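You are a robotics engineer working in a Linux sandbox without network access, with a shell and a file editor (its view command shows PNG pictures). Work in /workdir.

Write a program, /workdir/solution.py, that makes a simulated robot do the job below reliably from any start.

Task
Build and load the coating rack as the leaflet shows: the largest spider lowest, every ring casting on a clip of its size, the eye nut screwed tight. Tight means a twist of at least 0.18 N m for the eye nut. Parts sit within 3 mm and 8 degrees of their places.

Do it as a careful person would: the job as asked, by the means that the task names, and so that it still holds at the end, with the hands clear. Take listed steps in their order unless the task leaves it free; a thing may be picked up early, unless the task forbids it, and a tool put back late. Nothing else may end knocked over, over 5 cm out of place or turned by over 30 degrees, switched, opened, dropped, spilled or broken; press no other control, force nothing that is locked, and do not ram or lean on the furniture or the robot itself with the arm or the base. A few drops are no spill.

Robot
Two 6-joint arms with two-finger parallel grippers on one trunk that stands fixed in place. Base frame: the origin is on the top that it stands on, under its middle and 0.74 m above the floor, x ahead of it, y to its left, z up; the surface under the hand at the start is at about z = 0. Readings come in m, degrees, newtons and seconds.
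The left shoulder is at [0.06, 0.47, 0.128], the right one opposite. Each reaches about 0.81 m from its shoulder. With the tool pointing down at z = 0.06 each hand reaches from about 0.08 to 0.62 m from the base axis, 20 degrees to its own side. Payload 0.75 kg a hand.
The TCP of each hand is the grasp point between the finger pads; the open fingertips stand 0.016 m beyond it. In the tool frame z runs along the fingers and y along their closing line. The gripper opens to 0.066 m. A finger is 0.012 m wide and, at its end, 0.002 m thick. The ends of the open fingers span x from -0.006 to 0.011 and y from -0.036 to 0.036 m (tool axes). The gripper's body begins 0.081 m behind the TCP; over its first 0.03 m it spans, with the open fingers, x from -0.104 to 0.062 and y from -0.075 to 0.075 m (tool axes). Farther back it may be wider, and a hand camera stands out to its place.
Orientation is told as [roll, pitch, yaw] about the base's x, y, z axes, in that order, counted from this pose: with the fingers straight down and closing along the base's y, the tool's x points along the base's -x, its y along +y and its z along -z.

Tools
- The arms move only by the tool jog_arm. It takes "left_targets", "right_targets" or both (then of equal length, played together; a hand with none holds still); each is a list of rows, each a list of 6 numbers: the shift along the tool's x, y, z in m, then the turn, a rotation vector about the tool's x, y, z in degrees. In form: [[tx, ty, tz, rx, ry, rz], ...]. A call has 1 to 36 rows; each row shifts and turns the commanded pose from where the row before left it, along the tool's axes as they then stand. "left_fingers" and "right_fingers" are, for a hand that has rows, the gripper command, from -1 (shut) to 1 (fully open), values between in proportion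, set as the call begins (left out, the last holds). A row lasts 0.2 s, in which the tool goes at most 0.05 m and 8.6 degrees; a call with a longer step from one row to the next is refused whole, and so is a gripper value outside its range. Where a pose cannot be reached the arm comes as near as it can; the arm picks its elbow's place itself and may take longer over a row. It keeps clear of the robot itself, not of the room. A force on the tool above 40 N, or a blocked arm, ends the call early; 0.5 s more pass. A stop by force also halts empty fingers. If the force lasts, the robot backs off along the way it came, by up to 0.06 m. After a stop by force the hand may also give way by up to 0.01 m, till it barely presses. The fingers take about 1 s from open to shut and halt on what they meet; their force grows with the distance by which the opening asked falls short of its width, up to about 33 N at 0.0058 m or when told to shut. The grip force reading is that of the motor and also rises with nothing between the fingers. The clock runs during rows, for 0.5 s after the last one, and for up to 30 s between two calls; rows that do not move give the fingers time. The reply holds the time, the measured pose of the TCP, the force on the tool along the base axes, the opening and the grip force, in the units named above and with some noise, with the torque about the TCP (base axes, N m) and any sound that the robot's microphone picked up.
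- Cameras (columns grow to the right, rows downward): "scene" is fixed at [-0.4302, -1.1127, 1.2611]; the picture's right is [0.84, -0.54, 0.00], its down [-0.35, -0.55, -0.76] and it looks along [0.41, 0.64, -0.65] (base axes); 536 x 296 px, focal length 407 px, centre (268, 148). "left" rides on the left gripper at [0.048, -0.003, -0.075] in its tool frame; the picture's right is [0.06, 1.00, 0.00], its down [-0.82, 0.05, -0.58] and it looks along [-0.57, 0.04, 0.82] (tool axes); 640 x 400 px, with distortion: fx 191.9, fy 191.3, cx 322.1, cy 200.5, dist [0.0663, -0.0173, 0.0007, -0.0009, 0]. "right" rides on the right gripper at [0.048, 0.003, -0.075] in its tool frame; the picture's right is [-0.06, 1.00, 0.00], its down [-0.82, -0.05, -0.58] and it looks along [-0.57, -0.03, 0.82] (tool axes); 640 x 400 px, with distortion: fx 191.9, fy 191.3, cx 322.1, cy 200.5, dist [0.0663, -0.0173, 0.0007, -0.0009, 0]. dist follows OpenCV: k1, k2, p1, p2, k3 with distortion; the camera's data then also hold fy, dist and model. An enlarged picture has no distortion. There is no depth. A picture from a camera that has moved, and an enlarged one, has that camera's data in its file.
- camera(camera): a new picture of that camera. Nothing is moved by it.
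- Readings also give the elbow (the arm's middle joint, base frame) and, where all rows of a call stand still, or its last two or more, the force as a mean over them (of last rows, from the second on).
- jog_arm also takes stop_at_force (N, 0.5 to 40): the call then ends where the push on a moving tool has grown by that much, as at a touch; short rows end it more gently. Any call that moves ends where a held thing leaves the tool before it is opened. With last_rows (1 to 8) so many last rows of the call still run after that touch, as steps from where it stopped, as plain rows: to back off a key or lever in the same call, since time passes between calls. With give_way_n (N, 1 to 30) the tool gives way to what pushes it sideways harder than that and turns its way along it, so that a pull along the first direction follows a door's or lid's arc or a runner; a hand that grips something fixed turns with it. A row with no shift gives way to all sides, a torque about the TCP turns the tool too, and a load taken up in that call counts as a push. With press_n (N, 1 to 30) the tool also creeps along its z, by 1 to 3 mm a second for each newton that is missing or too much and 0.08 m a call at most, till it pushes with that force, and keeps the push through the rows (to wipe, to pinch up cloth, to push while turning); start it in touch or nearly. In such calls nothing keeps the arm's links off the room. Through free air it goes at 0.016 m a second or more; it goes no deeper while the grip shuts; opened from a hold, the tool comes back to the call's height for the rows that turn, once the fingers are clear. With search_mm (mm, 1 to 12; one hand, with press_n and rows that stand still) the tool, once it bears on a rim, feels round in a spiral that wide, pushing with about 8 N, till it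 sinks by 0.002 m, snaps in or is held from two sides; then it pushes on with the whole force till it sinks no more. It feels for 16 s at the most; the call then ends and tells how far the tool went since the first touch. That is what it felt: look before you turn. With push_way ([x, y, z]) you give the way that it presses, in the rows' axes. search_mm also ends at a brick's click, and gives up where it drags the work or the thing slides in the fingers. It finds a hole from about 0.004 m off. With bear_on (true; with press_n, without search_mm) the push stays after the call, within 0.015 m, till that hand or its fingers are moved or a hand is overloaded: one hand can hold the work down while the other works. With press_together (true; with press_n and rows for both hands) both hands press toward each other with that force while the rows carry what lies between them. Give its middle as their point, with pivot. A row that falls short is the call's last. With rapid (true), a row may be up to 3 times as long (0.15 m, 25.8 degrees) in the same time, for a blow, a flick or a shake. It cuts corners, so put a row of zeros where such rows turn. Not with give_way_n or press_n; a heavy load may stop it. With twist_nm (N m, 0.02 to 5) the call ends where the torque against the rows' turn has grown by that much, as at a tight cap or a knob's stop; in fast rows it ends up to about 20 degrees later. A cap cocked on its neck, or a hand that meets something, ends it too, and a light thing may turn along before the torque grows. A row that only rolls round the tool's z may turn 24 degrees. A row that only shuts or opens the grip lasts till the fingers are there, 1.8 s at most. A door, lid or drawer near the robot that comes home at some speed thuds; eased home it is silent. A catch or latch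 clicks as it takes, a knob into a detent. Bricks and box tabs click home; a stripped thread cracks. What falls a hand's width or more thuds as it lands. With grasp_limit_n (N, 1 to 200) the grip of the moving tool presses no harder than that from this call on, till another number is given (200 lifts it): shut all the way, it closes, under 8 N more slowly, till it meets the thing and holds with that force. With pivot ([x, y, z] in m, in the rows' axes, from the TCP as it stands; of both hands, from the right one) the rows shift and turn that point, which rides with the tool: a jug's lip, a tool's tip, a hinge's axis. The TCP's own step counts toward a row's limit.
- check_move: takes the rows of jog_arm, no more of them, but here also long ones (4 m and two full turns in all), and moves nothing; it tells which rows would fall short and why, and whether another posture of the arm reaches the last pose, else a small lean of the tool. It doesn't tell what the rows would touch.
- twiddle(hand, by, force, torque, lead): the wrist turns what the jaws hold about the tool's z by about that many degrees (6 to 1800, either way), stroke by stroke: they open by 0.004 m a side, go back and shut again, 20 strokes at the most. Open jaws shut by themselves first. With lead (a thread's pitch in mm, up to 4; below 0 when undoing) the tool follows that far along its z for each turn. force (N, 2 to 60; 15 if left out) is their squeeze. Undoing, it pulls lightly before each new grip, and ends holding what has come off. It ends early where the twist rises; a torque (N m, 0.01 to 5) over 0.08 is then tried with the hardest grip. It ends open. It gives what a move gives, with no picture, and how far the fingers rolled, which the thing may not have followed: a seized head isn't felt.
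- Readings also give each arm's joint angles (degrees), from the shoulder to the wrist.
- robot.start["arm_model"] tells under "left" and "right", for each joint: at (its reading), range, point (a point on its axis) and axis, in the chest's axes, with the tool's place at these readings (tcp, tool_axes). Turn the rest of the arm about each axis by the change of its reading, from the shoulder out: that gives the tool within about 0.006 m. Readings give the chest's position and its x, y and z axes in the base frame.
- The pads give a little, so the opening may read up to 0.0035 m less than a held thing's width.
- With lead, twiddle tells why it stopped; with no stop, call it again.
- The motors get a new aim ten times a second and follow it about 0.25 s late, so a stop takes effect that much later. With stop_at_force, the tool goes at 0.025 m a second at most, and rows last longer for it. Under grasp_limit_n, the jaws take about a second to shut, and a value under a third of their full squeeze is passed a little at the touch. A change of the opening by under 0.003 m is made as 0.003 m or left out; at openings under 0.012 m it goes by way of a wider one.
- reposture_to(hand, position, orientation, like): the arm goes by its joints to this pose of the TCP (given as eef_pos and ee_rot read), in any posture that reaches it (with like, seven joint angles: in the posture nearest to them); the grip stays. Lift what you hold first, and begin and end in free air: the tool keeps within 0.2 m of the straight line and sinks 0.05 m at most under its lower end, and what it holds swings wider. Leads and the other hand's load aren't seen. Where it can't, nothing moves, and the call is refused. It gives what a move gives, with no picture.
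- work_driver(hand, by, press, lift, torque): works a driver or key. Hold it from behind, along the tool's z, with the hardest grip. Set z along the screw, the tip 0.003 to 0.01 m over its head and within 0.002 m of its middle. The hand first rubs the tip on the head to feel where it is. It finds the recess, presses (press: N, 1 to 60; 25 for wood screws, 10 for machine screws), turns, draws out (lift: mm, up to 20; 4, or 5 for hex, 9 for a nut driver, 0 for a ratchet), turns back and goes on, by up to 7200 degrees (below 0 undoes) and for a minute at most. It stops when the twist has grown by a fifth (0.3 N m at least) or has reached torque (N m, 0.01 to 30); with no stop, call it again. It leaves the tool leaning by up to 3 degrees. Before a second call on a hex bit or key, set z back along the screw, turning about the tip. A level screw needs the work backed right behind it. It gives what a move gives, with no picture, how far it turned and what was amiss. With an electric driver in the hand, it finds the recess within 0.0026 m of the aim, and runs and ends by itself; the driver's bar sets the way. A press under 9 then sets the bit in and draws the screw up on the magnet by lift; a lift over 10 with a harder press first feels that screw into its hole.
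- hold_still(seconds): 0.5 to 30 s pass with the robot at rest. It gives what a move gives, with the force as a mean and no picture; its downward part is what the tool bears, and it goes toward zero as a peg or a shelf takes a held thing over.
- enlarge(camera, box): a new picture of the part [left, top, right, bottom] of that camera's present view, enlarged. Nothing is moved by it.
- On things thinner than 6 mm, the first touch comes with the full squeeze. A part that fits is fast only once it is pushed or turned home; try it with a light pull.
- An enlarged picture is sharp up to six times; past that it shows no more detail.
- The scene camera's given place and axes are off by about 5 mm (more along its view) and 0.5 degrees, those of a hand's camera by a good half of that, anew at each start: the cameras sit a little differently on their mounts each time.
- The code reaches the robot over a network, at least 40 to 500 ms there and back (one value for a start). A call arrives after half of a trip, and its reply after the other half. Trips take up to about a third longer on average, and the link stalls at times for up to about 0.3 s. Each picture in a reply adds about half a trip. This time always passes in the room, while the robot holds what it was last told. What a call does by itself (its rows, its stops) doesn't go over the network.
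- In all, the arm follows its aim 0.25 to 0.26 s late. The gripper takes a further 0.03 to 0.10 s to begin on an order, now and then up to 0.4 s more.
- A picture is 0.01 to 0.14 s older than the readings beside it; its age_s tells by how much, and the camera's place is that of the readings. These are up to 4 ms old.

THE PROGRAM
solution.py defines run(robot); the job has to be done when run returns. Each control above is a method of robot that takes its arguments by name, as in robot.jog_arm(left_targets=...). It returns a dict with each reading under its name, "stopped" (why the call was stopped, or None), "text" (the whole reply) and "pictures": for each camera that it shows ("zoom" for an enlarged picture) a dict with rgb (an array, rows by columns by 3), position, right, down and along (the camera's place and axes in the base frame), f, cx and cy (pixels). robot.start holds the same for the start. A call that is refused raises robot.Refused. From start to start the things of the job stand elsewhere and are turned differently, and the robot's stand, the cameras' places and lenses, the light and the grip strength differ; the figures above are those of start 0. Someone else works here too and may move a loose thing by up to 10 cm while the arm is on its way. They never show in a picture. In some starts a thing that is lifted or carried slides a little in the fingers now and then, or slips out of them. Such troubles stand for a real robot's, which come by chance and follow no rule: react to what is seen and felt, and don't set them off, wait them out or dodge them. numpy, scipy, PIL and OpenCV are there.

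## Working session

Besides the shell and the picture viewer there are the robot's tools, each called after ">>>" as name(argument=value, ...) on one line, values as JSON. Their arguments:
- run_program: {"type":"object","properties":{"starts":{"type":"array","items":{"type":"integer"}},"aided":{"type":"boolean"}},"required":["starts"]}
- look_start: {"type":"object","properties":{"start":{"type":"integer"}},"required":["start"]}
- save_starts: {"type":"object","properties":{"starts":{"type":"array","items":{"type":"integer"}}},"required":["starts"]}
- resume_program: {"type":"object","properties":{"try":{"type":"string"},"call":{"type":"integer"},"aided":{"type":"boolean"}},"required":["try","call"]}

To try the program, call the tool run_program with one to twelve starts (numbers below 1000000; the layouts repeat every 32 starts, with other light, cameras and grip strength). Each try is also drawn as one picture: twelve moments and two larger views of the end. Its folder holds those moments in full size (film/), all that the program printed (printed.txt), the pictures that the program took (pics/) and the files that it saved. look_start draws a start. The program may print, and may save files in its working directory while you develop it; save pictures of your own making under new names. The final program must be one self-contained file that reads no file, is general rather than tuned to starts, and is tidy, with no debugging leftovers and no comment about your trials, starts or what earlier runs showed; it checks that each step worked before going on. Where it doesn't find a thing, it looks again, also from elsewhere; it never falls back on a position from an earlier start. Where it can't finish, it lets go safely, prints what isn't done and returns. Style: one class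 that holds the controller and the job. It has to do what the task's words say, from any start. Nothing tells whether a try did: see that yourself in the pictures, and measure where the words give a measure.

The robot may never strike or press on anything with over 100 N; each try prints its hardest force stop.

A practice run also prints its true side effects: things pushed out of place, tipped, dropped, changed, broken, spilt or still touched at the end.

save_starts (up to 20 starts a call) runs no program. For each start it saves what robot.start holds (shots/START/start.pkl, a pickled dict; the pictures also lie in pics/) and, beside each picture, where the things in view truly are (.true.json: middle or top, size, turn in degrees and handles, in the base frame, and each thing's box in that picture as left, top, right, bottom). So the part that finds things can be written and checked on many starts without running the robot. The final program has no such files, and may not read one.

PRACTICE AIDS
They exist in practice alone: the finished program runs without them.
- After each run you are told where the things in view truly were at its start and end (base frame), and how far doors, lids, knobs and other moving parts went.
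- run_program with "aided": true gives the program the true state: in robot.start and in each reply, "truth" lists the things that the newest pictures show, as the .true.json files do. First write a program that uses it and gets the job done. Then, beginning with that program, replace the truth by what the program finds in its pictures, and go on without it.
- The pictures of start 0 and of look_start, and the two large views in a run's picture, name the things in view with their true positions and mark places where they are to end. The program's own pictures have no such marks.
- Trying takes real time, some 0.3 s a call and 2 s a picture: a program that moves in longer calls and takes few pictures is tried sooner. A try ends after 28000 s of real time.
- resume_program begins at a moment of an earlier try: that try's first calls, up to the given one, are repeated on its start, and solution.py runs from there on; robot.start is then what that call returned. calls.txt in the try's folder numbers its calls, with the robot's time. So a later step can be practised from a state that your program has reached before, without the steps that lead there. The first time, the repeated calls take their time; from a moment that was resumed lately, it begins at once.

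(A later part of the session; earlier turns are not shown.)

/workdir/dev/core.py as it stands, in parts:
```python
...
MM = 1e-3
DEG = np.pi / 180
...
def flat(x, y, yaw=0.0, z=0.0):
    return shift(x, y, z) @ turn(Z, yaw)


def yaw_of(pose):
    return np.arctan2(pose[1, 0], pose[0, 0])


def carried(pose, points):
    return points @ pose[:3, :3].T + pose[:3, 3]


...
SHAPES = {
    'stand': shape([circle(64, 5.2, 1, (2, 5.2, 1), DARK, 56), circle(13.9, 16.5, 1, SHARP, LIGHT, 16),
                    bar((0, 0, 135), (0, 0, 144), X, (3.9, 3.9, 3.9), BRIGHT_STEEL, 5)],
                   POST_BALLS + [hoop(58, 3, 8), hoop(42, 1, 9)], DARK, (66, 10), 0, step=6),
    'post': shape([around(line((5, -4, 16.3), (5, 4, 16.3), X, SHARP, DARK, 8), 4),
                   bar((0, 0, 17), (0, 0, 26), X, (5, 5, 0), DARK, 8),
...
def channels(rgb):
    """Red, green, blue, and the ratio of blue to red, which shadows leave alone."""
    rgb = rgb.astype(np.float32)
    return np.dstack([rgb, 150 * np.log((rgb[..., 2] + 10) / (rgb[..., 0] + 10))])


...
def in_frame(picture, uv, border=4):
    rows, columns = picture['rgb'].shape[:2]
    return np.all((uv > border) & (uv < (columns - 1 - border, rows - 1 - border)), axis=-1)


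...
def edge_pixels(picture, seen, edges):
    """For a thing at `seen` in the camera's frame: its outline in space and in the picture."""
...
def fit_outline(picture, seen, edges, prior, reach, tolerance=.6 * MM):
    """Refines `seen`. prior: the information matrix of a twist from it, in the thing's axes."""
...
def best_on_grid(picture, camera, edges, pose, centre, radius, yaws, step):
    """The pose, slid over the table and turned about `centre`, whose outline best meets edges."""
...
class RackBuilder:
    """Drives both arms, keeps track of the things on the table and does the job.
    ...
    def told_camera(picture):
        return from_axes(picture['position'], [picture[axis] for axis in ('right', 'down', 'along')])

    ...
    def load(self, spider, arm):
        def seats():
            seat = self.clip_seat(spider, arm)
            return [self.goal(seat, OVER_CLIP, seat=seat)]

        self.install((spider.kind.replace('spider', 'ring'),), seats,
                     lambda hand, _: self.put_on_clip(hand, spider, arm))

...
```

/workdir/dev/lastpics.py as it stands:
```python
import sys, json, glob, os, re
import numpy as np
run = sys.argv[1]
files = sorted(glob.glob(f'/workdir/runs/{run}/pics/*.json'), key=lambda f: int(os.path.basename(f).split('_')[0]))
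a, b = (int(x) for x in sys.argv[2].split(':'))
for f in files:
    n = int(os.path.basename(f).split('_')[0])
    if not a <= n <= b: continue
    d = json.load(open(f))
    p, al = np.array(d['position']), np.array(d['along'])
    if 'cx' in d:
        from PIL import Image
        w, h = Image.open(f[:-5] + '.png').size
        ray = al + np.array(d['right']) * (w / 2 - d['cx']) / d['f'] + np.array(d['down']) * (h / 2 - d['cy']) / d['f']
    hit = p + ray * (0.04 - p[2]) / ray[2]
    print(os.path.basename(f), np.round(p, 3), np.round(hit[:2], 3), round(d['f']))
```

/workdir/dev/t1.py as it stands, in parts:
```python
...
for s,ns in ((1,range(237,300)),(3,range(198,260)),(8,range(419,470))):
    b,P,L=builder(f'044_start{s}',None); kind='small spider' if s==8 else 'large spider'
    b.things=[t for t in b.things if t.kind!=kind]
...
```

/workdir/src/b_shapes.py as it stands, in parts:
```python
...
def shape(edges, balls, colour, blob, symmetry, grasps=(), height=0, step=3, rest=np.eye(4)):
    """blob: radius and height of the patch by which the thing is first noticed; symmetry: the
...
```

View /workdir/view/a.png

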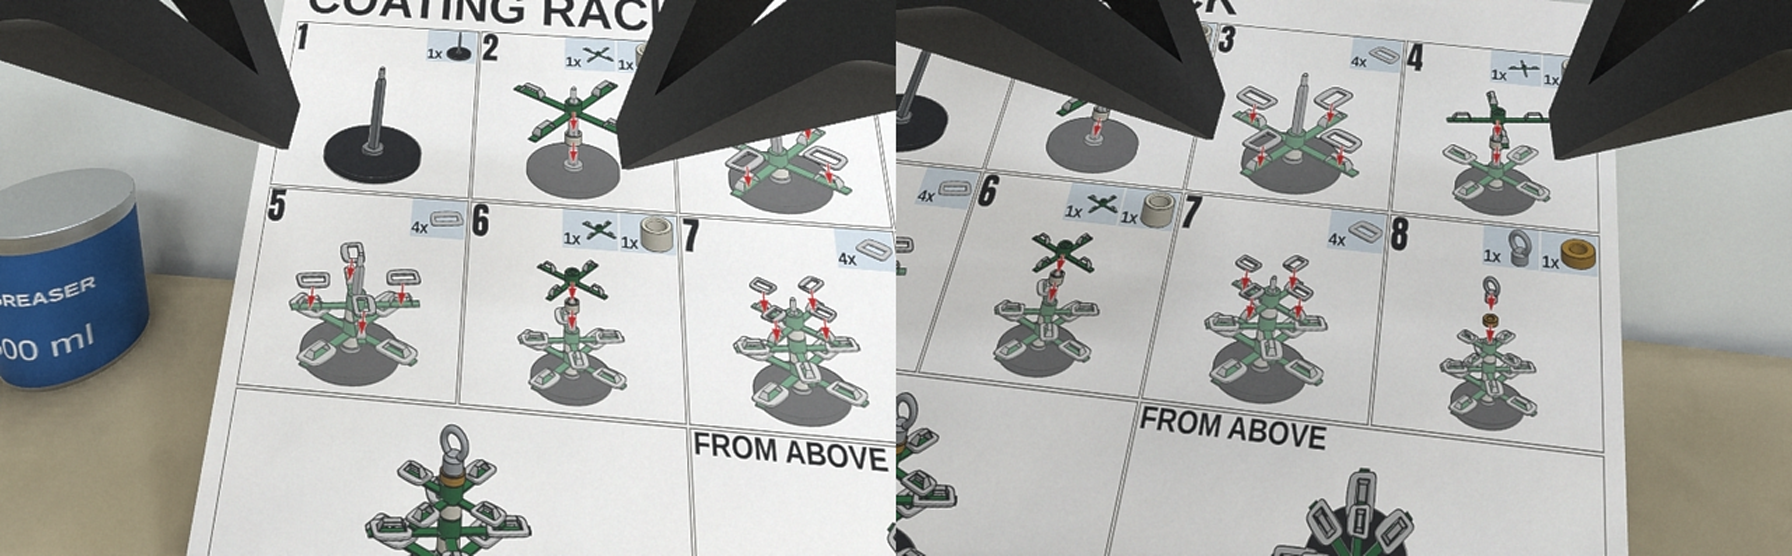

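```bash
cd /workdir/dev; cat > mp.py <<'EOF'
"""mp.py cols scale run:n,n ... : plain montage of a run's own pictures"""
import sys, glob, cv2, numpy as np
cols, sc, ims = int(sys.argv[1]), float(sys.argv[2]), []
for arg in sys.argv[3:]:
    run, spec = arg.split(':')
    files = sorted(glob.glob(f'/workdir/runs/{run}/pics/*.png'), key=lambda f: int(f.split('/')[-1].split('_')[0]))
    for n in spec.split(','):
        f = files[int(n)] if int(n) < 0 else [f for f in files if int(f.split('/')[-1].split('_')[0]) == int(n)][0]
        im = cv2.imread(f)
        im = cv2.copyMakeBorder(im, 0, max(0, 400 - im.shape[0]), 0, max(0, 640 - im.shape[1]), 0)[:400, :640]
        im = cv2.resize(im, None, fx=sc, fy=sc, interpolation=cv2.INTER_AREA if sc < 1 else cv2.INTER_CUBIC)
        cv2.putText(im, run.split('start')[-1] + ':' + f.split('/')[-1][:-4], (4, 14), 0, .5, (255, 0, 255), 1)
        ims.append(im)
while len(ims) % cols: ims.append(ims[0] * 0)
cv2.imwrite('/workdir/view/a.png', np.vstack([np.hstack(ims[i:i + cols]) for i in range(0, len(ims), cols)]))
EOF
python mp.py 3 0.8 052_start110:377,383,398,406,409,414,416,425,371
```

```text
(no output)
```

View /workdir/view/a.png

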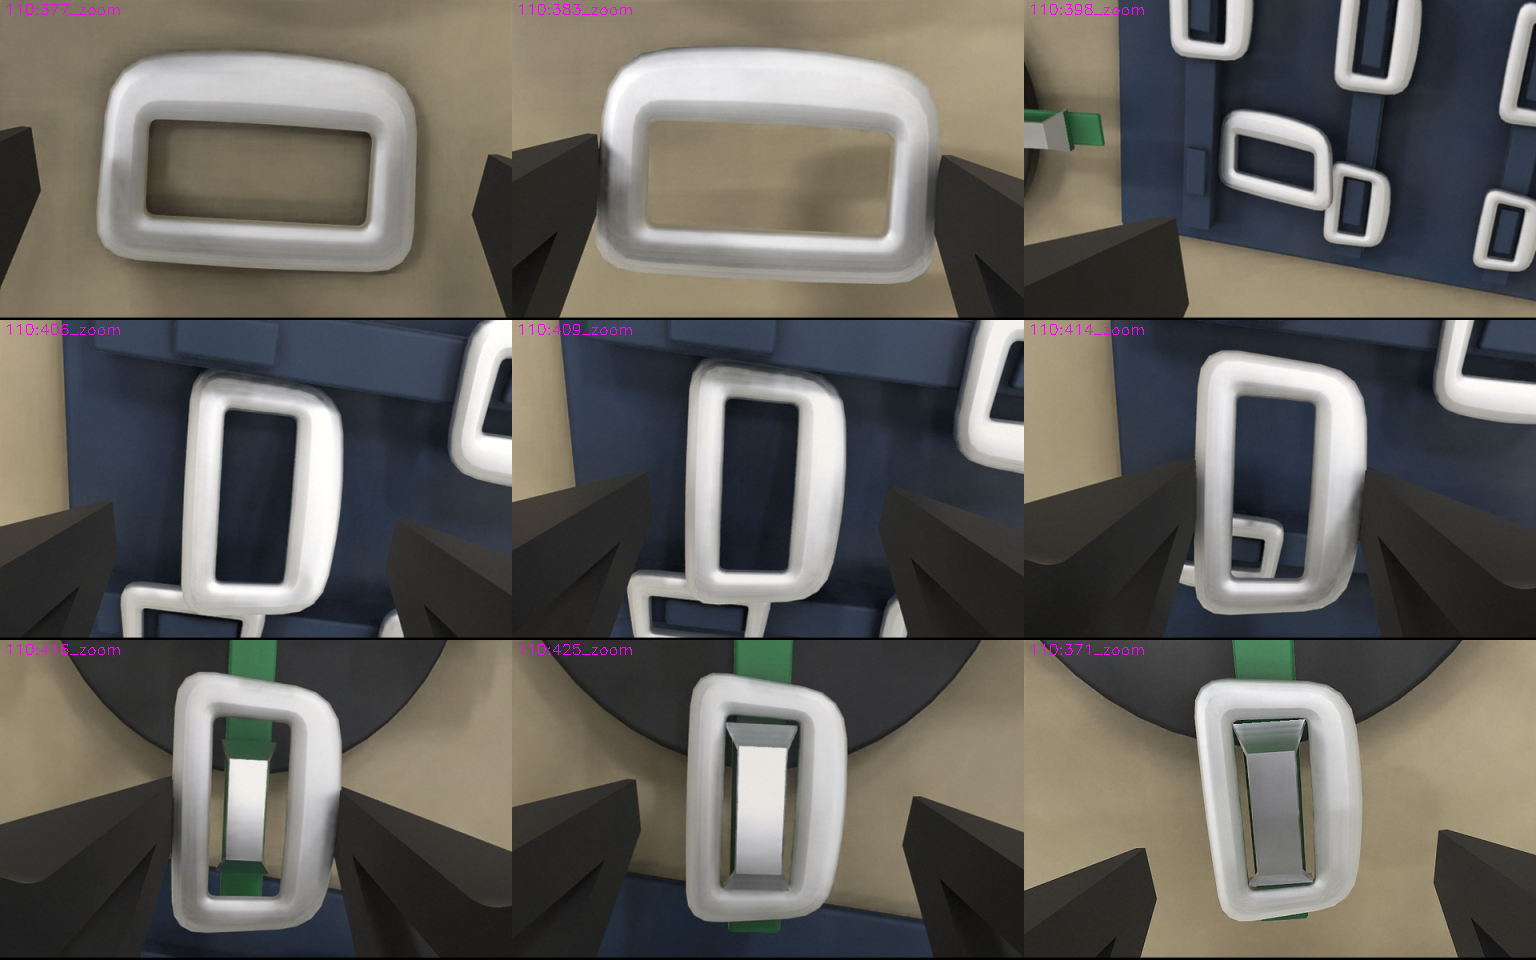

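```bash
cd /workdir/dev; python mp.py 3 1 052_start110:409,414,425,218,223,234
```

```text
(no output)
```

View /workdir/view/a.png

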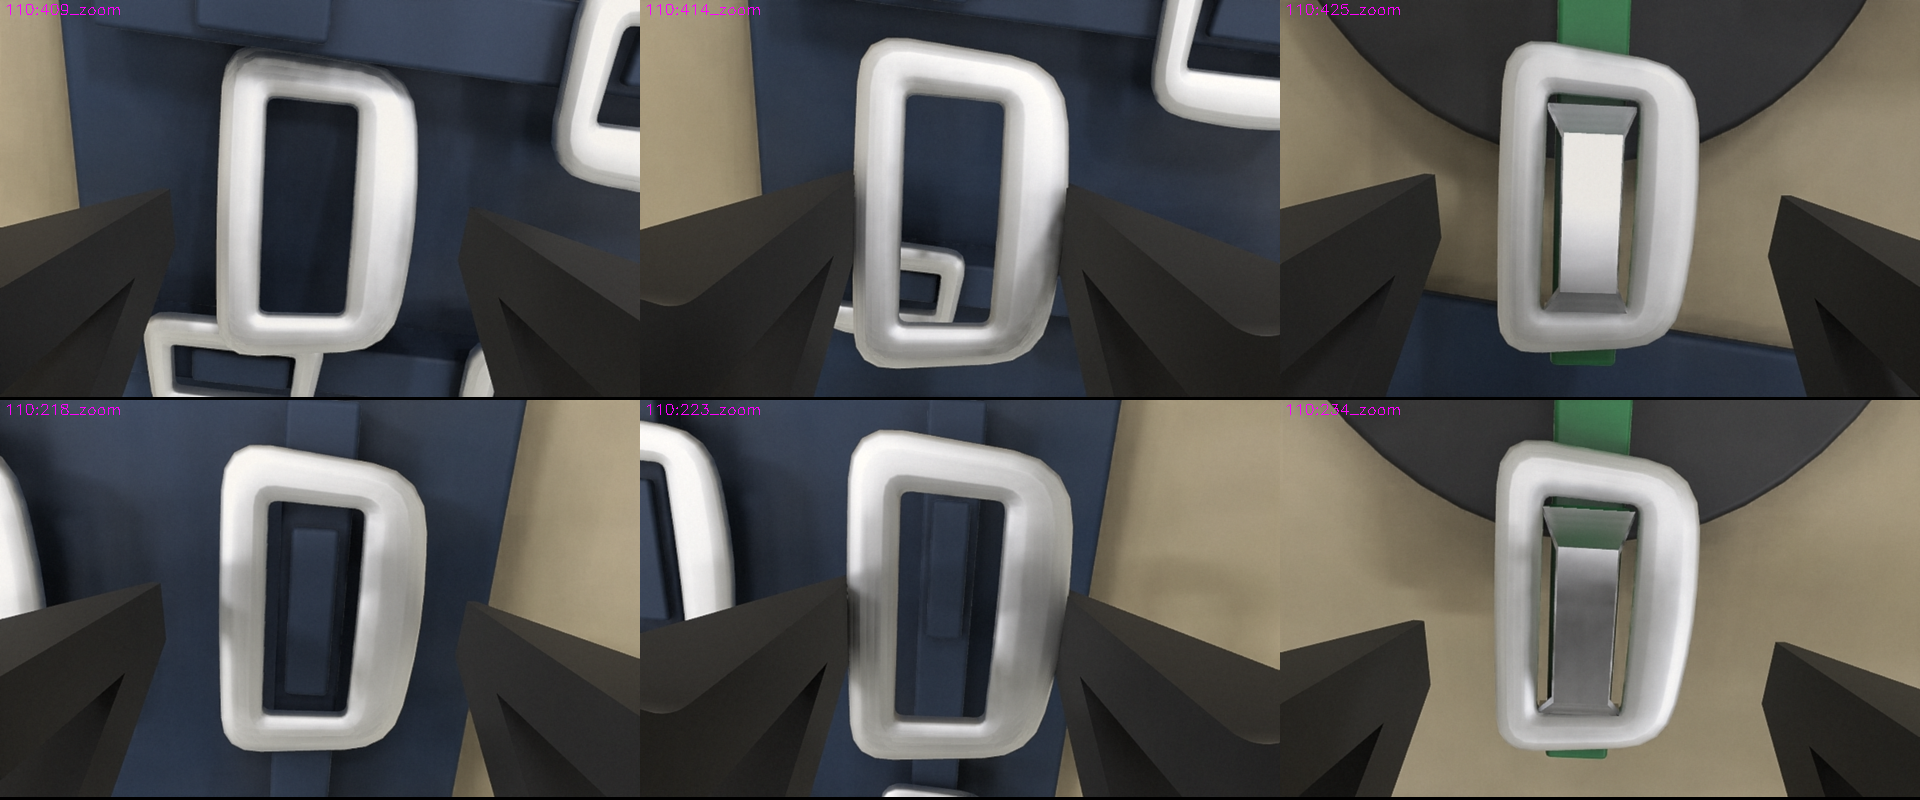

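```bash
cd /workdir/dev; python mp.py 3 1 052_start101:-1 052_start105:-1 052_start110:-1 052_start115:-1 052_start120:-1 052_start125:-1; cp ../view/a.png ../view/b.png; python mp.py 3 1 052_start130:-1 052_start135:-1 052_start140:-1 052_start145:-1 052_start150:-1 052_start155:-1
```

```text
(no output)
```

View /workdir/view/b.png

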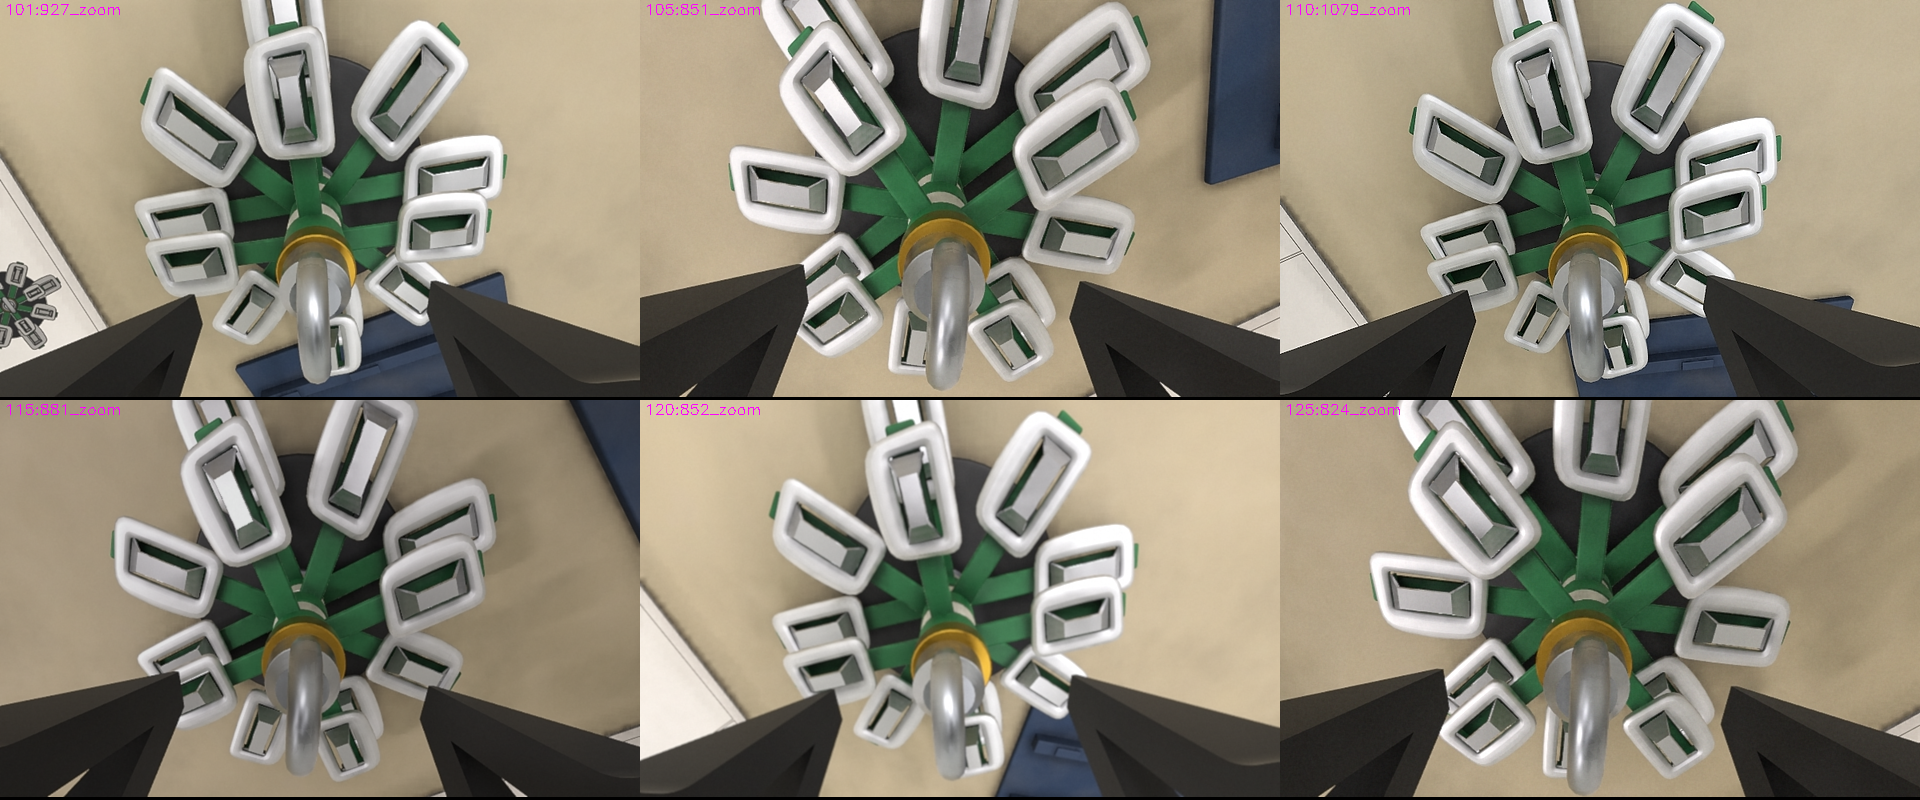

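View /workdir/view/a.png

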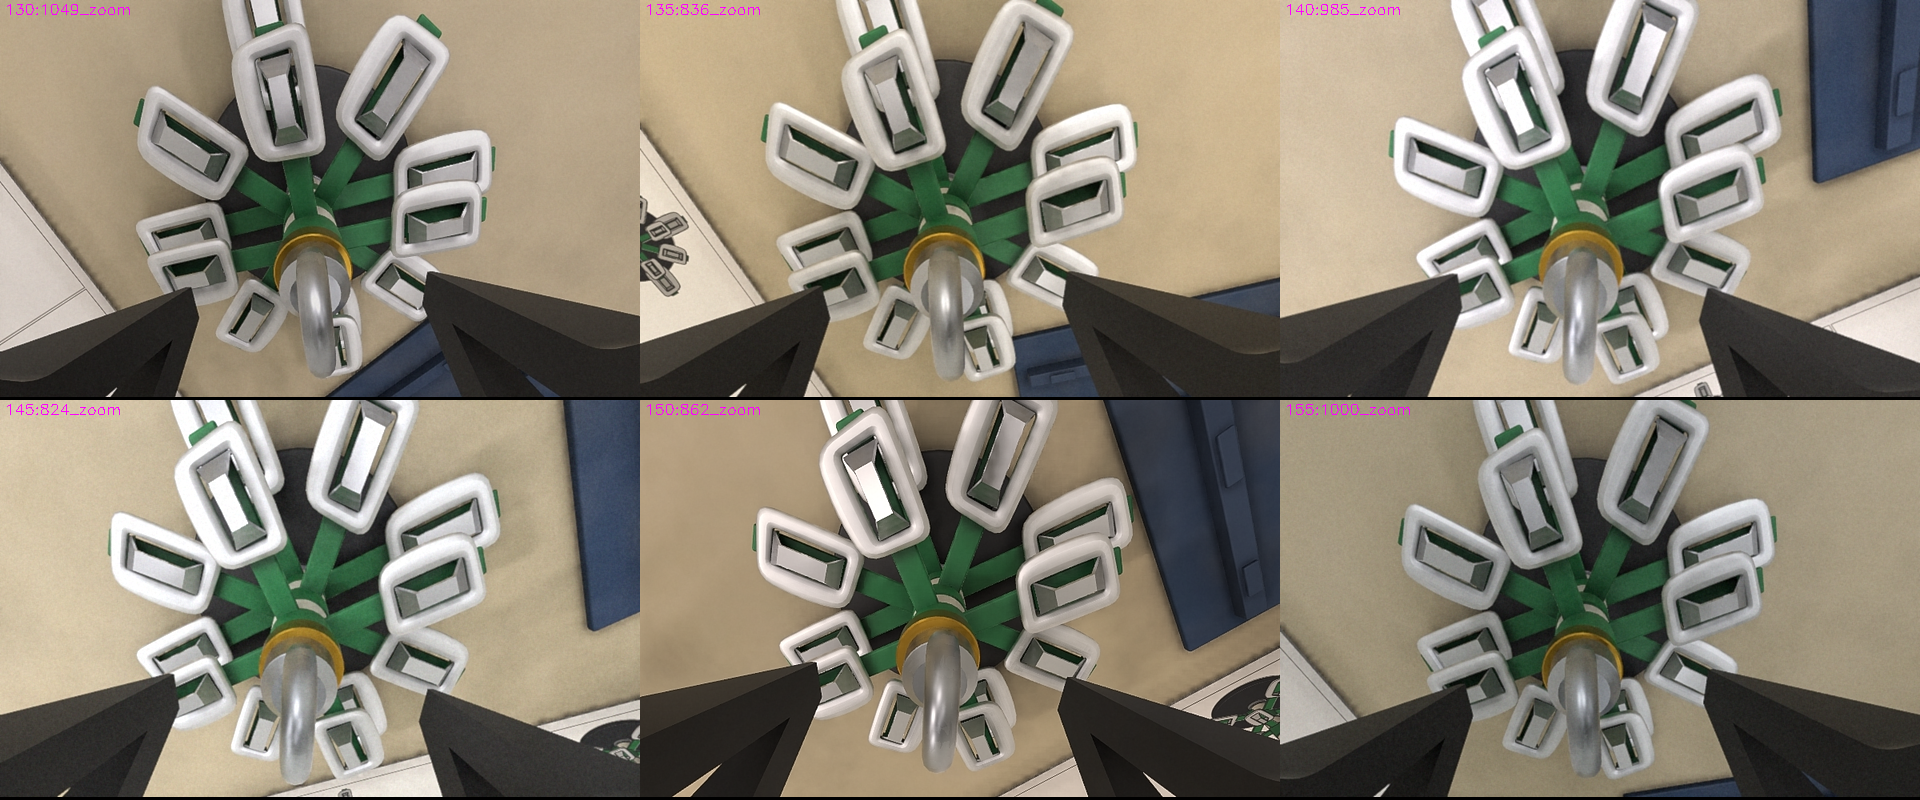

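```bash
cd /workdir/dev; for s in 101 105 110 115 120 125 130 135 140 145 150 155; do python - <<EOF
lines=[l.split() for l in open('/workdir/runs/052_start$s/calls.txt') if l[0].isdigit()]
names=[l[3] for l in lines]
idx=[i for i,n in enumerate(names) if n=='enlarge']
gaps=[b-a for a,b in zip(idx,idx[1:]+[len(names)])]
print($s,len(names),lines[-1][1],gaps[-14:])
EOF
done; cat ../src/f_plan.py | head -60; grep -n "TIGHT\|PITCH\|THREAD_START\|ON_EYE\|WRIST_RANGE" ../src/[a-f]*.py
```

```text
101 895 1754.6 [4, 15, 4, 17, 4, 19, 4, 19, 4, 19, 4, 31, 4, 28]
105 815 1442.1 [4, 14, 4, 15, 4, 15, 4, 15, 4, 15, 4, 33, 4, 22]
110 1046 1939.2 [7, 11, 4, 20, 4, 15, 4, 15, 4, 19, 4, 30, 4, 30]
115 844 1670.9 [4, 14, 4, 16, 4, 16, 4, 15, 4, 15, 4, 30, 4, 23]
120 830 1546.3 [6, 12, 4, 17, 4, 15, 4, 16, 4, 17, 4, 29, 4, 39]
125 789 1535.7 [2, 11, 4, 24, 4, 16, 4, 17, 4, 17, 4, 29, 4, 27]
130 1026 2032.9 [7, 10, 4, 17, 4, 15, 4, 19, 4, 16, 4, 29, 4, 42]
135 806 1619.6 [7, 8, 4, 20, 4, 15, 4, 15, 4, 15, 4, 29, 4, 32]
140 937 1727.9 [4, 19, 4, 15, 4, 14, 4, 16, 4, 30, 4, 36, 4, 11]
145 791 1560.7 [4, 13, 4, 15, 4, 15, 4, 16, 4, 16, 4, 29, 4, 26]
150 830 1699.6 [10, 11, 4, 24, 4, 16, 4, 17, 4, 16, 4, 29, 4, 31]
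155 970 1883.1 [7, 7, 4, 21, 4, 17, 4, 15, 4, 14, 4, 29, 4, 31]

    # ------------------------------------------------------------ planning

    @staticmethod
    def tool_on(pose, grasp):
        """The tool's pose for a grasp; on a floor it is raised as far as the fingertips need."""
        tool = pose @ grasp.pose
        if pose[2, 3] > TRAY_FLOOR + 4 * MM:
            return tool
        return shift(z=max(0, pose[2, 3] + .7 * MM - carried(tool, FINGERTIP_CORNERS)[:, 2].min())) @ tool

    @staticmethod
    def strain(hand, pose, height, opening, balls):
        """How awkward it is to come down on this pose from a height above it; inf if it can't be done.
        A tilt that brings the camera low counts too, for it spoils the view."""
        poses = (pose, shift(z=height) @ pose)
        reach = min(reach_left(hand, pose) for pose in poses)
        if reach < 4 * MM:
            return np.inf
        room = min(room_around(hand, pose, opening, balls) for pose in poses)
        if room < 3 * MM:
            return np.inf
        camera_low = max(0, -np.arcsin(pose[2, 0]) - 5 * DEG)
        return 2 * np.exp(-reach / .025) + 6 * np.exp(-room / .007) + (camera_low / (19 * DEG)) ** 2

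    def ways_to(self, thing, goals, grasps, balls):
        """The ways in which a hand can have the thing at one of the goals, the easiest first.
        grasps: {(hand, index): cost so far}."""
        ways = []
        for (hand, index), cost in grasps.items():
            grasp = thing.shape.grasps[index]
            for goal in goals:
                pose = self.tool_on(goal.pose, grasp)
                strain = self.strain(hand, pose, goal.height, grasp.opening, balls)
                if strain < np.inf:
                    ways.append(SimpleNamespace(cost=cost + goal.cost + strain, thing=thing, hand=hand,
                                                index=index, grasp=grasp, goal=goal))
        return sorted(ways, key=lambda way: way.cost)

    @staticmethod
    def goal(pose, height=HOVER, cost=0.0, seat=None):
        """Where a thing is let go, from how high it comes down, and its seat in the rack, if any."""
        return SimpleNamespace(pose=pose, height=height, cost=cost, seat=seat)

    def all_grasps(self, thing):
        """Each hand's grasps with their costs; one is dearer if a grasp like it has just failed."""
        def dislike(hand, grasp):
            return sum(1.5 * np.exp(-norm(way.grasp.pose - grasp.pose) ** 2 / .3) for way in self.failed_ways
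                       if way.hand == hand and way.thing.kind == thing.kind)

        return {(hand, k): grasp.cost + dislike(hand, grasp)
                for hand in HANDS for k, grasp in enumerate(thing.shape.grasps)}

    @staticmethod
    def cheapest(ways, number):
        grasps = {}
        for way in ways:
            if sum(hand == way.hand for hand, _ in grasps) < number:
                grasps.setdefault((way.hand, way.index), way.cost)
        return grasps
../src/d_motion.py:30:THREAD_START, PITCH, WRIST_RANGE, TIGHT = STUD_TOP - 0.0075, 1.25 * MM, 160 * DEG, 0.25
../src/d_motion.py:31:ON_EYE = shift(z=0.04) @ DOWN
```

```bash
cd /workdir; cat src/d_motion.py; cat dev/build.sh; cat dev/full.py; cat dev/rest.py
```

```text
# ---------------------------------------------------------------- the controller and the job

# Spread of the joints' offsets, of their sag and of the camera's seat, and of one look's noise.
ERROR_SPREAD = np.r_[np.array([1, 1.5, 1.5, 3, 3, 3]) * DEG, .001, .02, .03, .15, .15, .001,
                     .003, .003, .004, .01, .01, .01]
LOOK_NOISE = np.repeat([.25 * MM, .08 * DEG], 3)
FINGER_NOISE = np.repeat([.15 * MM, .4 * DEG], 3)
# How far a thing may be from where it is expected: shifts and turns about the room's axes.
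ROUGHLY = np.array([.02, .02, .015, .07, .07, .3])
LOOSELY = np.array([.03, .03, .0007, .01, .01, .5])
RESTING = np.array([.01, .01, .0015, .006, .006, .3])
LEANING = np.array([.01, .01, .002, .25, .25, .3])
PROPPED = np.array([.01, .01, .006, .1, .1, .3])
ON_TABLE = np.array([.01, .01, .0001, .002, .002, .3])
ON_POST = np.array([.002, .002, .0015, .02, .02, .2])
IN_FINGERS = np.array([.003, .003, .002, .05, .05, .05])
HOVER, OVER_CLIP, ENTRY = 0.035, 0.03, STUD_TOP + 0.012
# Farther from the camera than this, a thing's place is too unsure.
CLEAR_SIGHT = 0.62
# How a fallen ring may lie: the height of its middle above the floor there, and its lean.
FALLEN = ([(height * MM, X, 0) for height in (2.5, 8.5, 14.5, 20)]
          + [(10 * MM, axis, lean * DEG) for axis in (X, Y) for lean in (-25, 25)]
          + [(14 * MM, X, lean * DEG) for lean in (-55, 55)])
RELAY_COST, SPIDER_PLAY = 3.0, 2 * DEG
# Small shifts and turns that free a part which catches on the post.
WIGGLES = [np.eye(4)] + [flat(x * MM, y * MM, yaw * DEG) for x, y, yaw in (
    (2, 0, 4), (0, 2, -4), (-2, 0, 4), (0, -2, -4), (0, 0, 0))]
# The nut: how high its base stands when it meets the thread, the thread's pitch, how far the
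# wrist turns either way, and the twist (N m) to reach, with a margin over the 0.18 asked.
THREAD_START, PITCH, WRIST_RANGE, TIGHT = STUD_TOP - 0.0075, 1.25 * MM, 160 * DEG, 0.25
ON_EYE = shift(z=0.04) @ DOWN
# What is to be found at the start, and later on, when a sleeve may have fallen on its side.
LAID_OUT = {SPIDERS: 3, ('collar',): 1, ('spacer',): 3, NUTS: 1}
STOCK = {('tray',): 1, RINGS: 12, SPIDERS: 3, COLLARS: 1, NUTS: 1, SPACERS: 3}
RINGS_BY_SIZE = {(kind,): 4 for kind in RINGS}
SEARCH_PLACES = {
    'left': ((.28, .28), (.18, .15), (.42, .40), (.30, .0), (.45, .1), (.15, .4), (.3, .6)),
    'right': ((.30, -.15), (.47, -.35), (.18, -.42), (.62, -.28), (.46, .0), (.33, -.5), (.15, -.1),
              (.55, -.6), (.3, .1))}


class RackBuilder:
    """Drives both arms, keeps track of the things on the table and does the job.

    A step that fails raises RuntimeError; the step above it tries again or gives up.
    """

    def __init__(self, robot):
        self.robot = robot
        self.reply = robot.start
        self.aim = {hand: self.reading(hand) for hand in HANDS}
        self.aim_unsure = dict.fromkeys(HANDS, True)
        self.lag_learned = {hand: np.zeros((3, 6)) for hand in HANDS}
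        self.errors = {hand: np.zeros(18) for hand in HANDS}
        self.lens = {hand: robot.start['pictures'][hand] for hand in HANDS}
        self.told_mount = {hand: inv(self.reading(hand)) @ self.told_camera(self.lens[hand])
                           for hand in HANDS}
        self.held = dict.fromkeys(HANDS)
        self.stand, self.things, self.sightings = None, [], []
        self.last_seen, self.failed_ways = [], []
        self.nut_tight = False
        self.random = np.random.default_rng(1)

    # ------------------------------------------------------------ where the arms are

    def reading(self, hand):
        pose = shift(*self.reply[hand + '_eef_pos'])
        pose[:3, :3] = Rotation.from_euler('xyz', self.reply[hand + '_ee_rot'], degrees=True).as_matrix()
        return pose @ DOWN

    @staticmethod
    def told_camera(picture):
        return from_axes(picture['position'], [picture[axis] for axis in ('right', 'down', 'along')])

    def joints(self, hand):
        return solve_joints(hand, self.reading(hand))

    def joint_errors(self, hand, q):
        return self.errors[hand][:6] + self.errors[hand][6:12] * gravity_levers(hand, q)

    def tool(self, hand, q=None):
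        """Where the tool truly is at these (or the present) joint readings."""
        q = self.joints(hand) if q is None else q
        return chain(hand, q + self.joint_errors(hand, q))[0]

    def joints_for(self, hand, pose):
        q = solve_joints(hand, leaned(hand, pose))
        return np.clip(q - self.joint_errors(hand, q - self.joint_errors(hand, q)), JOINT_LOW, JOINT_HIGH)

    def mount(self, hand):
        return MOUNT[hand] @ from_twist(self.errors[hand][12:])

    def opening(self, hand):
        return self.reply[hand + '_gripper_width']

    def bearing(self, hand):
        """Whether the hand presses on something, beyond what the joints' friction feigns."""
        return self.reply[hand + '_wrist_force'][2] > 10

    # ------------------------------------------------------------ moving

    def lag(self, hand, q, way):
        """Command minus reading while each joint slides `way` (-1, 1), or rests mid-play (0)."""
        out = norm(wrist_of(hand, chain(hand, q)[0])[:2])
        level = np.sin(q[1] + q[2])
        low = np.array([-.12, .39 - 4.85 * out, -.8 * level, -.13, -.16, -.12]) * DEG
        high = np.array([.12, .34 - 1.55 * out, -.1 * level, .13, .16, .12]) * DEG
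        low, high = low + self.lag_learned[hand][-1], high + self.lag_learned[hand][1]
        return (high + low) / 2 + way * (high - low) / 2

    def drive(self, hand, commands, pace=1.0, rest=3, **options):
        """Sends the arm through these joint commands; False if something stopped it."""
        rows = []
        for q in commands:
            target = chain(hand, q)[0]
            way = to_twist(inv(self.aim[hand]) @ target)
            count = int(max(norm(way[:3]) / .035, norm(way[3:]) / (7.5 * DEG)) / pace) + 1
            for left in range(count, 0, -1):
                step = to_twist(inv(self.aim[hand]) @ target) / left
                self.aim[hand] = self.aim[hand] @ from_twist(step)
                rows.append(np.r_[step[:3], step[3:] / DEG].tolist())
        rows += [[0.0] * 6] * rest
        for first in range(0, len(rows), 36):
            self.reply = self.robot.jog_arm(**{hand + '_targets': rows[first:first + 36]}, **options)
            if self.reply['stopped'] or 'out of reach' in self.reply['text']:
                self.lose_aim(hand)
                return False
        return True

    def lose_aim(self, hand):
        q = self.joints(hand)
        self.aim[hand] = chain(hand, q + self.lag(hand, q, 0))[0]
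        self.aim_unsure[hand] = True

    def aim_at(self, hand, q):
        """Gives the arm a joint command close to its present one. Unlike rows, this is absolute."""
        aim = chain(hand, q)[0]
        try:
            self.reply = self.robot.reposture_to(
                hand=hand, position=aim[:3, 3].tolist(), like=(np.insert(q, 2, 0) / DEG).tolist(),
                orientation=Rotation.from_matrix((aim @ DOWN)[:3, :3]).as_euler('xyz', True).tolist())
        except self.robot.Refused:
            return self.drive(hand, [q])
        self.aim[hand], self.aim_unsure[hand] = aim, False
        if self.reply['stopped']:
            self.lose_aim(hand)
        return not self.reply['stopped']

    def follow(self, hand, path, **options):
        """Takes the joint readings along this path, with the friction's lag made up for."""
        path = [self.joints(hand)] + list(path)
        ways = [np.clip((b - a) / (.1 * DEG), -1, 1) for a, b in zip(path, path[1:])]
        commands = [q + self.lag(hand, q, way) for q, way in zip(path, ways[:1] + ways)]
        return self.drive(hand, commands, **options)

    def straight(self, hand, start, goal, step=.02):
        way = to_twist(inv(start) @ goal)
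        count = int(max(norm(way[:3]) / step, norm(way[3:]) / (6 * DEG))) + 1
        return [self.joints_for(hand, start @ from_twist(way * k / count)) for k in range(1, count + 1)]

    def glide(self, hand, goal, pace=.4, **options):
        return self.follow(hand, self.straight(hand, self.tool(hand), goal, .03 * pace), pace=pace,
                           **options)

    def rise(self, hand, height, pace=.5):
        return self.glide(hand, shift(z=height) @ self.tool(hand), pace)

    def settle(self, hand, goal, within=.5 * MM, tries=8):
        """Nudges the joints that are off, and learns their play, until the tool is at the goal."""
        wanted, extra = self.joints_for(hand, goal), np.zeros((3, 6))
        effect = jacobian(hand, wanted) * np.array([1, 1, .7, .07, .07, .07])[:, None]
        damped = np.linalg.solve(effect.T @ effect + .02 ** 2 * np.eye(6), effect.T @ effect)
        for count in range(tries):
            q = self.joints(hand)
            if norm(effect @ (wanted - q)) < within * (1 + count / 8):
                return True
            if self.bearing(hand):
                return False
            step = damped @ (wanted - q)
            way = np.sign(step).astype(int) * (norm(effect, axis=0) * np.abs(step) > .4 * within)
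            target = q + step * np.abs(way)
            if not self.aim_at(hand, target + self.lag(hand, q, way) + extra[way, range(6)]):
                return False
            short = np.clip(target - self.joints(hand), -.3 * DEG, .3 * DEG)
            for side in (-1, 1):
                extra[side] += .3 * short * (way == side)
                learned = self.lag_learned[hand][side] + .2 * short * (way == side)
                self.lag_learned[hand][side] = np.clip(learned, -.8 * DEG, .8 * DEG)
        if norm(effect @ (wanted - self.joints(hand))) < 3 * within:
            return True
        self.lag_learned[hand] /= 2
        return False

    def obstacles(self, *besides):
        walls = [WALLS + (*self.stand.pose[:3, 3], 0)] if self.stand else []
        return np.vstack([MAST] + walls + [moved_balls(thing.shape.balls, thing.pose)
                                           for thing in self.all_but(*besides, *self.held.values())])

    def room_to_pass(self, hand, pose, balls):
        gap = room_around(hand, pose, self.opening(hand), balls)
        thing = self.held[hand]
        if thing:
            load = moved_balls(thing.shape.balls, pose @ thing.grip)
            gap = min(gap, np.min(cdist(load[:, :3], balls[:, :3]) - balls[:, 3] - load[:, 3:]))
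        return gap

    def travel(self, hand, goal):
        """Up, across at the lowest height that clears everything known, and down to the goal."""
        if self.aim_unsure[hand] and self.tool(hand)[2, 3] > .06:
            self.aim_at(hand, solve_joints(hand, self.aim[hand]))
        start, balls, best = self.tool(hand), self.obstacles(), (-np.inf, None)
        for swing_delay, height in itertools.product((1, .4, 2.5), (.07, .12, .17, .21, .25, .3, .35)):
            ends = [shift(z=max(0, height - end[2, 3])) @ end for end in (start, goal)]
            up, down = self.straight(hand, start, ends[0]), self.straight(hand, goal, ends[1])[::-1]
            count = int(np.abs((down[0] - up[-1]) * (1.8, 1.8, 1.3, 1, 1, 1)).max() / (7 * DEG)) + 2
            shares = np.linspace(0, 1, 2 * count - 1)[:, None] ** (swing_delay, 1, 1, 1, 1, 1)
            across = up[-1] + shares * (down[0] - up[-1])
            poses = [self.tool(hand, q) for q in across]
            gap = min(min(self.room_to_pass(hand, pose, balls), pose[2, 3] - .03) for pose in poses)
            if gap > best[0] + MM:
                best = (gap, up + list(across[2::2]) + down[1:] + [self.joints_for(hand, goal)])
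            if gap > .02:
                break
        if not self.follow(hand, best[1], rest=4):
            raise RuntimeError(f'the {hand} arm was stopped on its way')

    def park(self, hand):
        goal = flat(.25, SHOULDER[hand][1], z=.27) @ DOWN
        if norm(self.tool(hand)[:3, 3] - goal[:3, 3]) > .05:
            self.travel(hand, goal)

    def set_fingers(self, hand, opening):
        command = float(np.clip(2 * opening / FULL_OPENING - 1, -1, 1))
        self.drive(hand, [], rest=2, **{hand + '_fingers': command})

#!/bin/bash
# build.sh [experiment file [run dir, snapshot name]]
cd /workdir
cat src/[a-z]_*.py > dev/core.py
if [ -z "$1" ]; then cp dev/core.py solution.py; else
cat dev/core.py dev/wrap.py $1 > solution.py
if [ -n "$2" ]; then python3 - "$2" "$3" <<'P'
import pickle,sys,base64
e=[e for e in pickle.load(open(sys.argv[1]+'/log.pkl','rb')) if e['kind']=='snap' and e['name']==sys.argv[2]][-1]
open('solution.py','a').write('\nSTATE=%r\nSTATE_N=%d\n'%(base64.b64encode(e['data']),e['n'])); print('resume at call',e['n'])
P
fi; fi
python3 -c "import ast;ast.parse(open('/workdir/solution.py').read())"
def experiment(b): b.run()
def experiment(b):
    n=[sum(t.fitted for t in b.things)]; inst=b.install
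    def install(kinds,*a):
        if n[0]>0:
            n[0]-=1; return [t for t in b.all_of(*kinds) if t.fitted][0]
        return inst(kinds,*a)
    b.__class__=type('R',(Dev,),dict(survey=lambda s:None,install=lambda s,k,*a:install(k,*a)))
    b.run()
```

```bash
cd /workdir/dev; cat > rackyaw.py <<'EOF'
"""rackyaw.py RUN x y [from]: the small spider's turn in each of a run's last pictures (told camera, no calibration)"""
import sys, json, glob, os
from core import *
from PIL import Image
run, x, y = sys.argv[1], float(sys.argv[2]), float(sys.argv[3])
files = sorted(glob.glob(f'/workdir/runs/{run}/pics/*.json'), key=lambda f: int(os.path.basename(f).split('_')[0]))[-int(sys.argv[4]):]
shape = SHAPES['small spider']
for f in files:
    d = json.load(open(f)); d = {k: np.array(v) if isinstance(v, list) else v for k, v in d.items()}
    rgb = np.array(Image.open(f[:-5] + '.png').convert('RGB'))
    pic = dict(d, rgb=rgb, image=channels(rgb))
    cam = RackBuilder.told_camera(pic)
    if cam[2, 3] < .2 or norm(cam[:2, 3] - (x, y)) > .1: continue
    pose = flat(x, y, 0, .106)
    try:
        pose = best_on_grid(pic, cam, shape.edges, pose, carried(pose, .01 * Z), .025, np.linspace(-np.pi / 4, np.pi / 4, 31), shape.step)
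        sp = np.array([.01, .01, .01, .06, .06, .2]); tr = np.kron(np.eye(2), pose[:3, :3]) / sp[:, None]
        edges = shape.edges[in_frame(pic, edge_pixels(pic, inv(cam) @ pose, shape.edges).uv)]
        fit = fit_outline(pic, inv(cam) @ pose, edges, tr.T @ tr, 1.3 * shape.step, .6 * MM)
        p = cam @ fit.seen
        print(os.path.basename(f), np.round(cam[:3, 3], 3), np.round(p[:3, 3], 3), round(yaw_of(p) / DEG, 1), round(fit.share, 2))
    except Exception as e: print(f, 'x', e)
EOF
python lastpics.py 052_start150 0:2000 | tail -3; python rackyaw.py 052_start150 $(python lastpics.py 052_start150 0:2000 | tail -2 | python -c "
import sys,re,numpy as np
v=[[float(t) for t in re.findall(r'-?\d+\.\d*',l.split(' ',1)[1])] for l in sys.stdin]
print(*np.mean(v,0)[3:5])") 60
```

```text
829_zoom.json [0.271 0.036 0.246] [0.323 0.021] 355
858_zoom.json [ 0.343 -0.024  0.253] [ 0.316 -0.007] 355
862_zoom.json [0.271 0.035 0.248] [0.326 0.019] 347
519_zoom.json [0.298 0.024 0.266] [0.309 0.031 0.102] 24.7 0.25
520_zoom.json [0.298 0.024 0.266] [0.315 0.03  0.105] 21.1 0.19
532_zoom.json [0.298 0.024 0.267] [0.31  0.021 0.096] 1.7 0.68
552_zoom.json [0.299 0.027 0.27 ] [0.306 0.022 0.106] 2.6 0.25
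553_zoom.json [0.299 0.027 0.27 ] [0.306 0.022 0.109] 2.6 0.28
567_zoom.json [0.299 0.028 0.272] [0.309 0.016 0.108] 2.9 0.68
583_zoom.json [0.307 0.098 0.226] [0.311 0.027 0.109] -45.8 0.26
584_zoom.json [0.307 0.098 0.226] [0.31  0.008 0.108] -4.5 0.42
591_zoom.json [0.307 0.095 0.23 ] [0.312 0.024 0.106] 37.0 0.37
605_zoom.json [ 0.294 -0.006  0.232] [ 0.314 -0.005  0.11 ] 39.7 0.59
606_zoom.json [ 0.294 -0.006  0.232] [ 0.314 -0.004  0.107] 40.9 0.58
617_zoom.json [ 0.292 -0.004  0.236] [0.303 0.02  0.111] -31.7 0.23
629_zoom.json [ 0.306 -0.074  0.232] [ 0.316 -0.014  0.105] 41.2 0.41
630_zoom.json [ 0.306 -0.074  0.232] [ 0.316 -0.014  0.105] 41.1 0.33
637_zoom.json [ 0.31  -0.072  0.233] [ 0.317 -0.016  0.113] 40.8 0.39
652_zoom.json [0.371 0.005 0.251] [ 0.345 -0.003  0.105] -26.4 0.15
653_zoom.json [0.371 0.005 0.251] [0.329 0.007 0.109] 40.6 0.28
660_zoom.json [0.371 0.005 0.241] [0.328 0.018 0.099] 21.7 0.35
677_zoom.json [ 0.274 -0.032  0.249] [0.305 0.016 0.102] 16.0 0.24
678_zoom.json [ 0.274 -0.032  0.249] [0.313 0.021 0.109] 1.9 0.55
688_zoom.json [ 0.276 -0.032  0.247] [0.319 0.001 0.113] -43.2 0.37
722_zoom.json [ 0.273 -0.036  0.247] [0.313 0.021 0.109] 2.0 0.48
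733_zoom.json [0.33  0.045 0.258] [0.318 0.006 0.109] -5.0 0.59
737_zoom.json [ 0.282 -0.038  0.252] [ 0.308 -0.006  0.108] 41.0 0.47
762_zoom.json [ 0.341 -0.027  0.253] [0.317 0.    0.108] -10.1 0.57
766_zoom.json [0.269 0.033 0.253] [0.307 0.011 0.102] 34.8 0.4
783_zoom.json [ 0.343 -0.026  0.256] [ 0.324 -0.004  0.108] 32.3 0.49
787_zoom.json [0.272 0.035 0.25 ] [0.307 0.014 0.107] 32.5 0.48
804_zoom.json [ 0.343 -0.026  0.252] [ 0.324 -0.003  0.108] 31.4 0.46
808_zoom.json [0.272 0.037 0.25 ] [0.308 0.014 0.102] 30.3 0.41
824_zoom.json [ 0.344 -0.025  0.252] [0.318 0.002 0.108] -14.9 0.56
829_zoom.json [0.271 0.036 0.246] [0.307 0.015 0.107] 31.3 0.44
858_zoom.json [ 0.343 -0.024  0.253] [ 0.324 -0.002  0.108] 30.0 0.48
862_zoom.json [0.271 0.035 0.248] [0.307 0.015 0.107] 29.9 0.41
```

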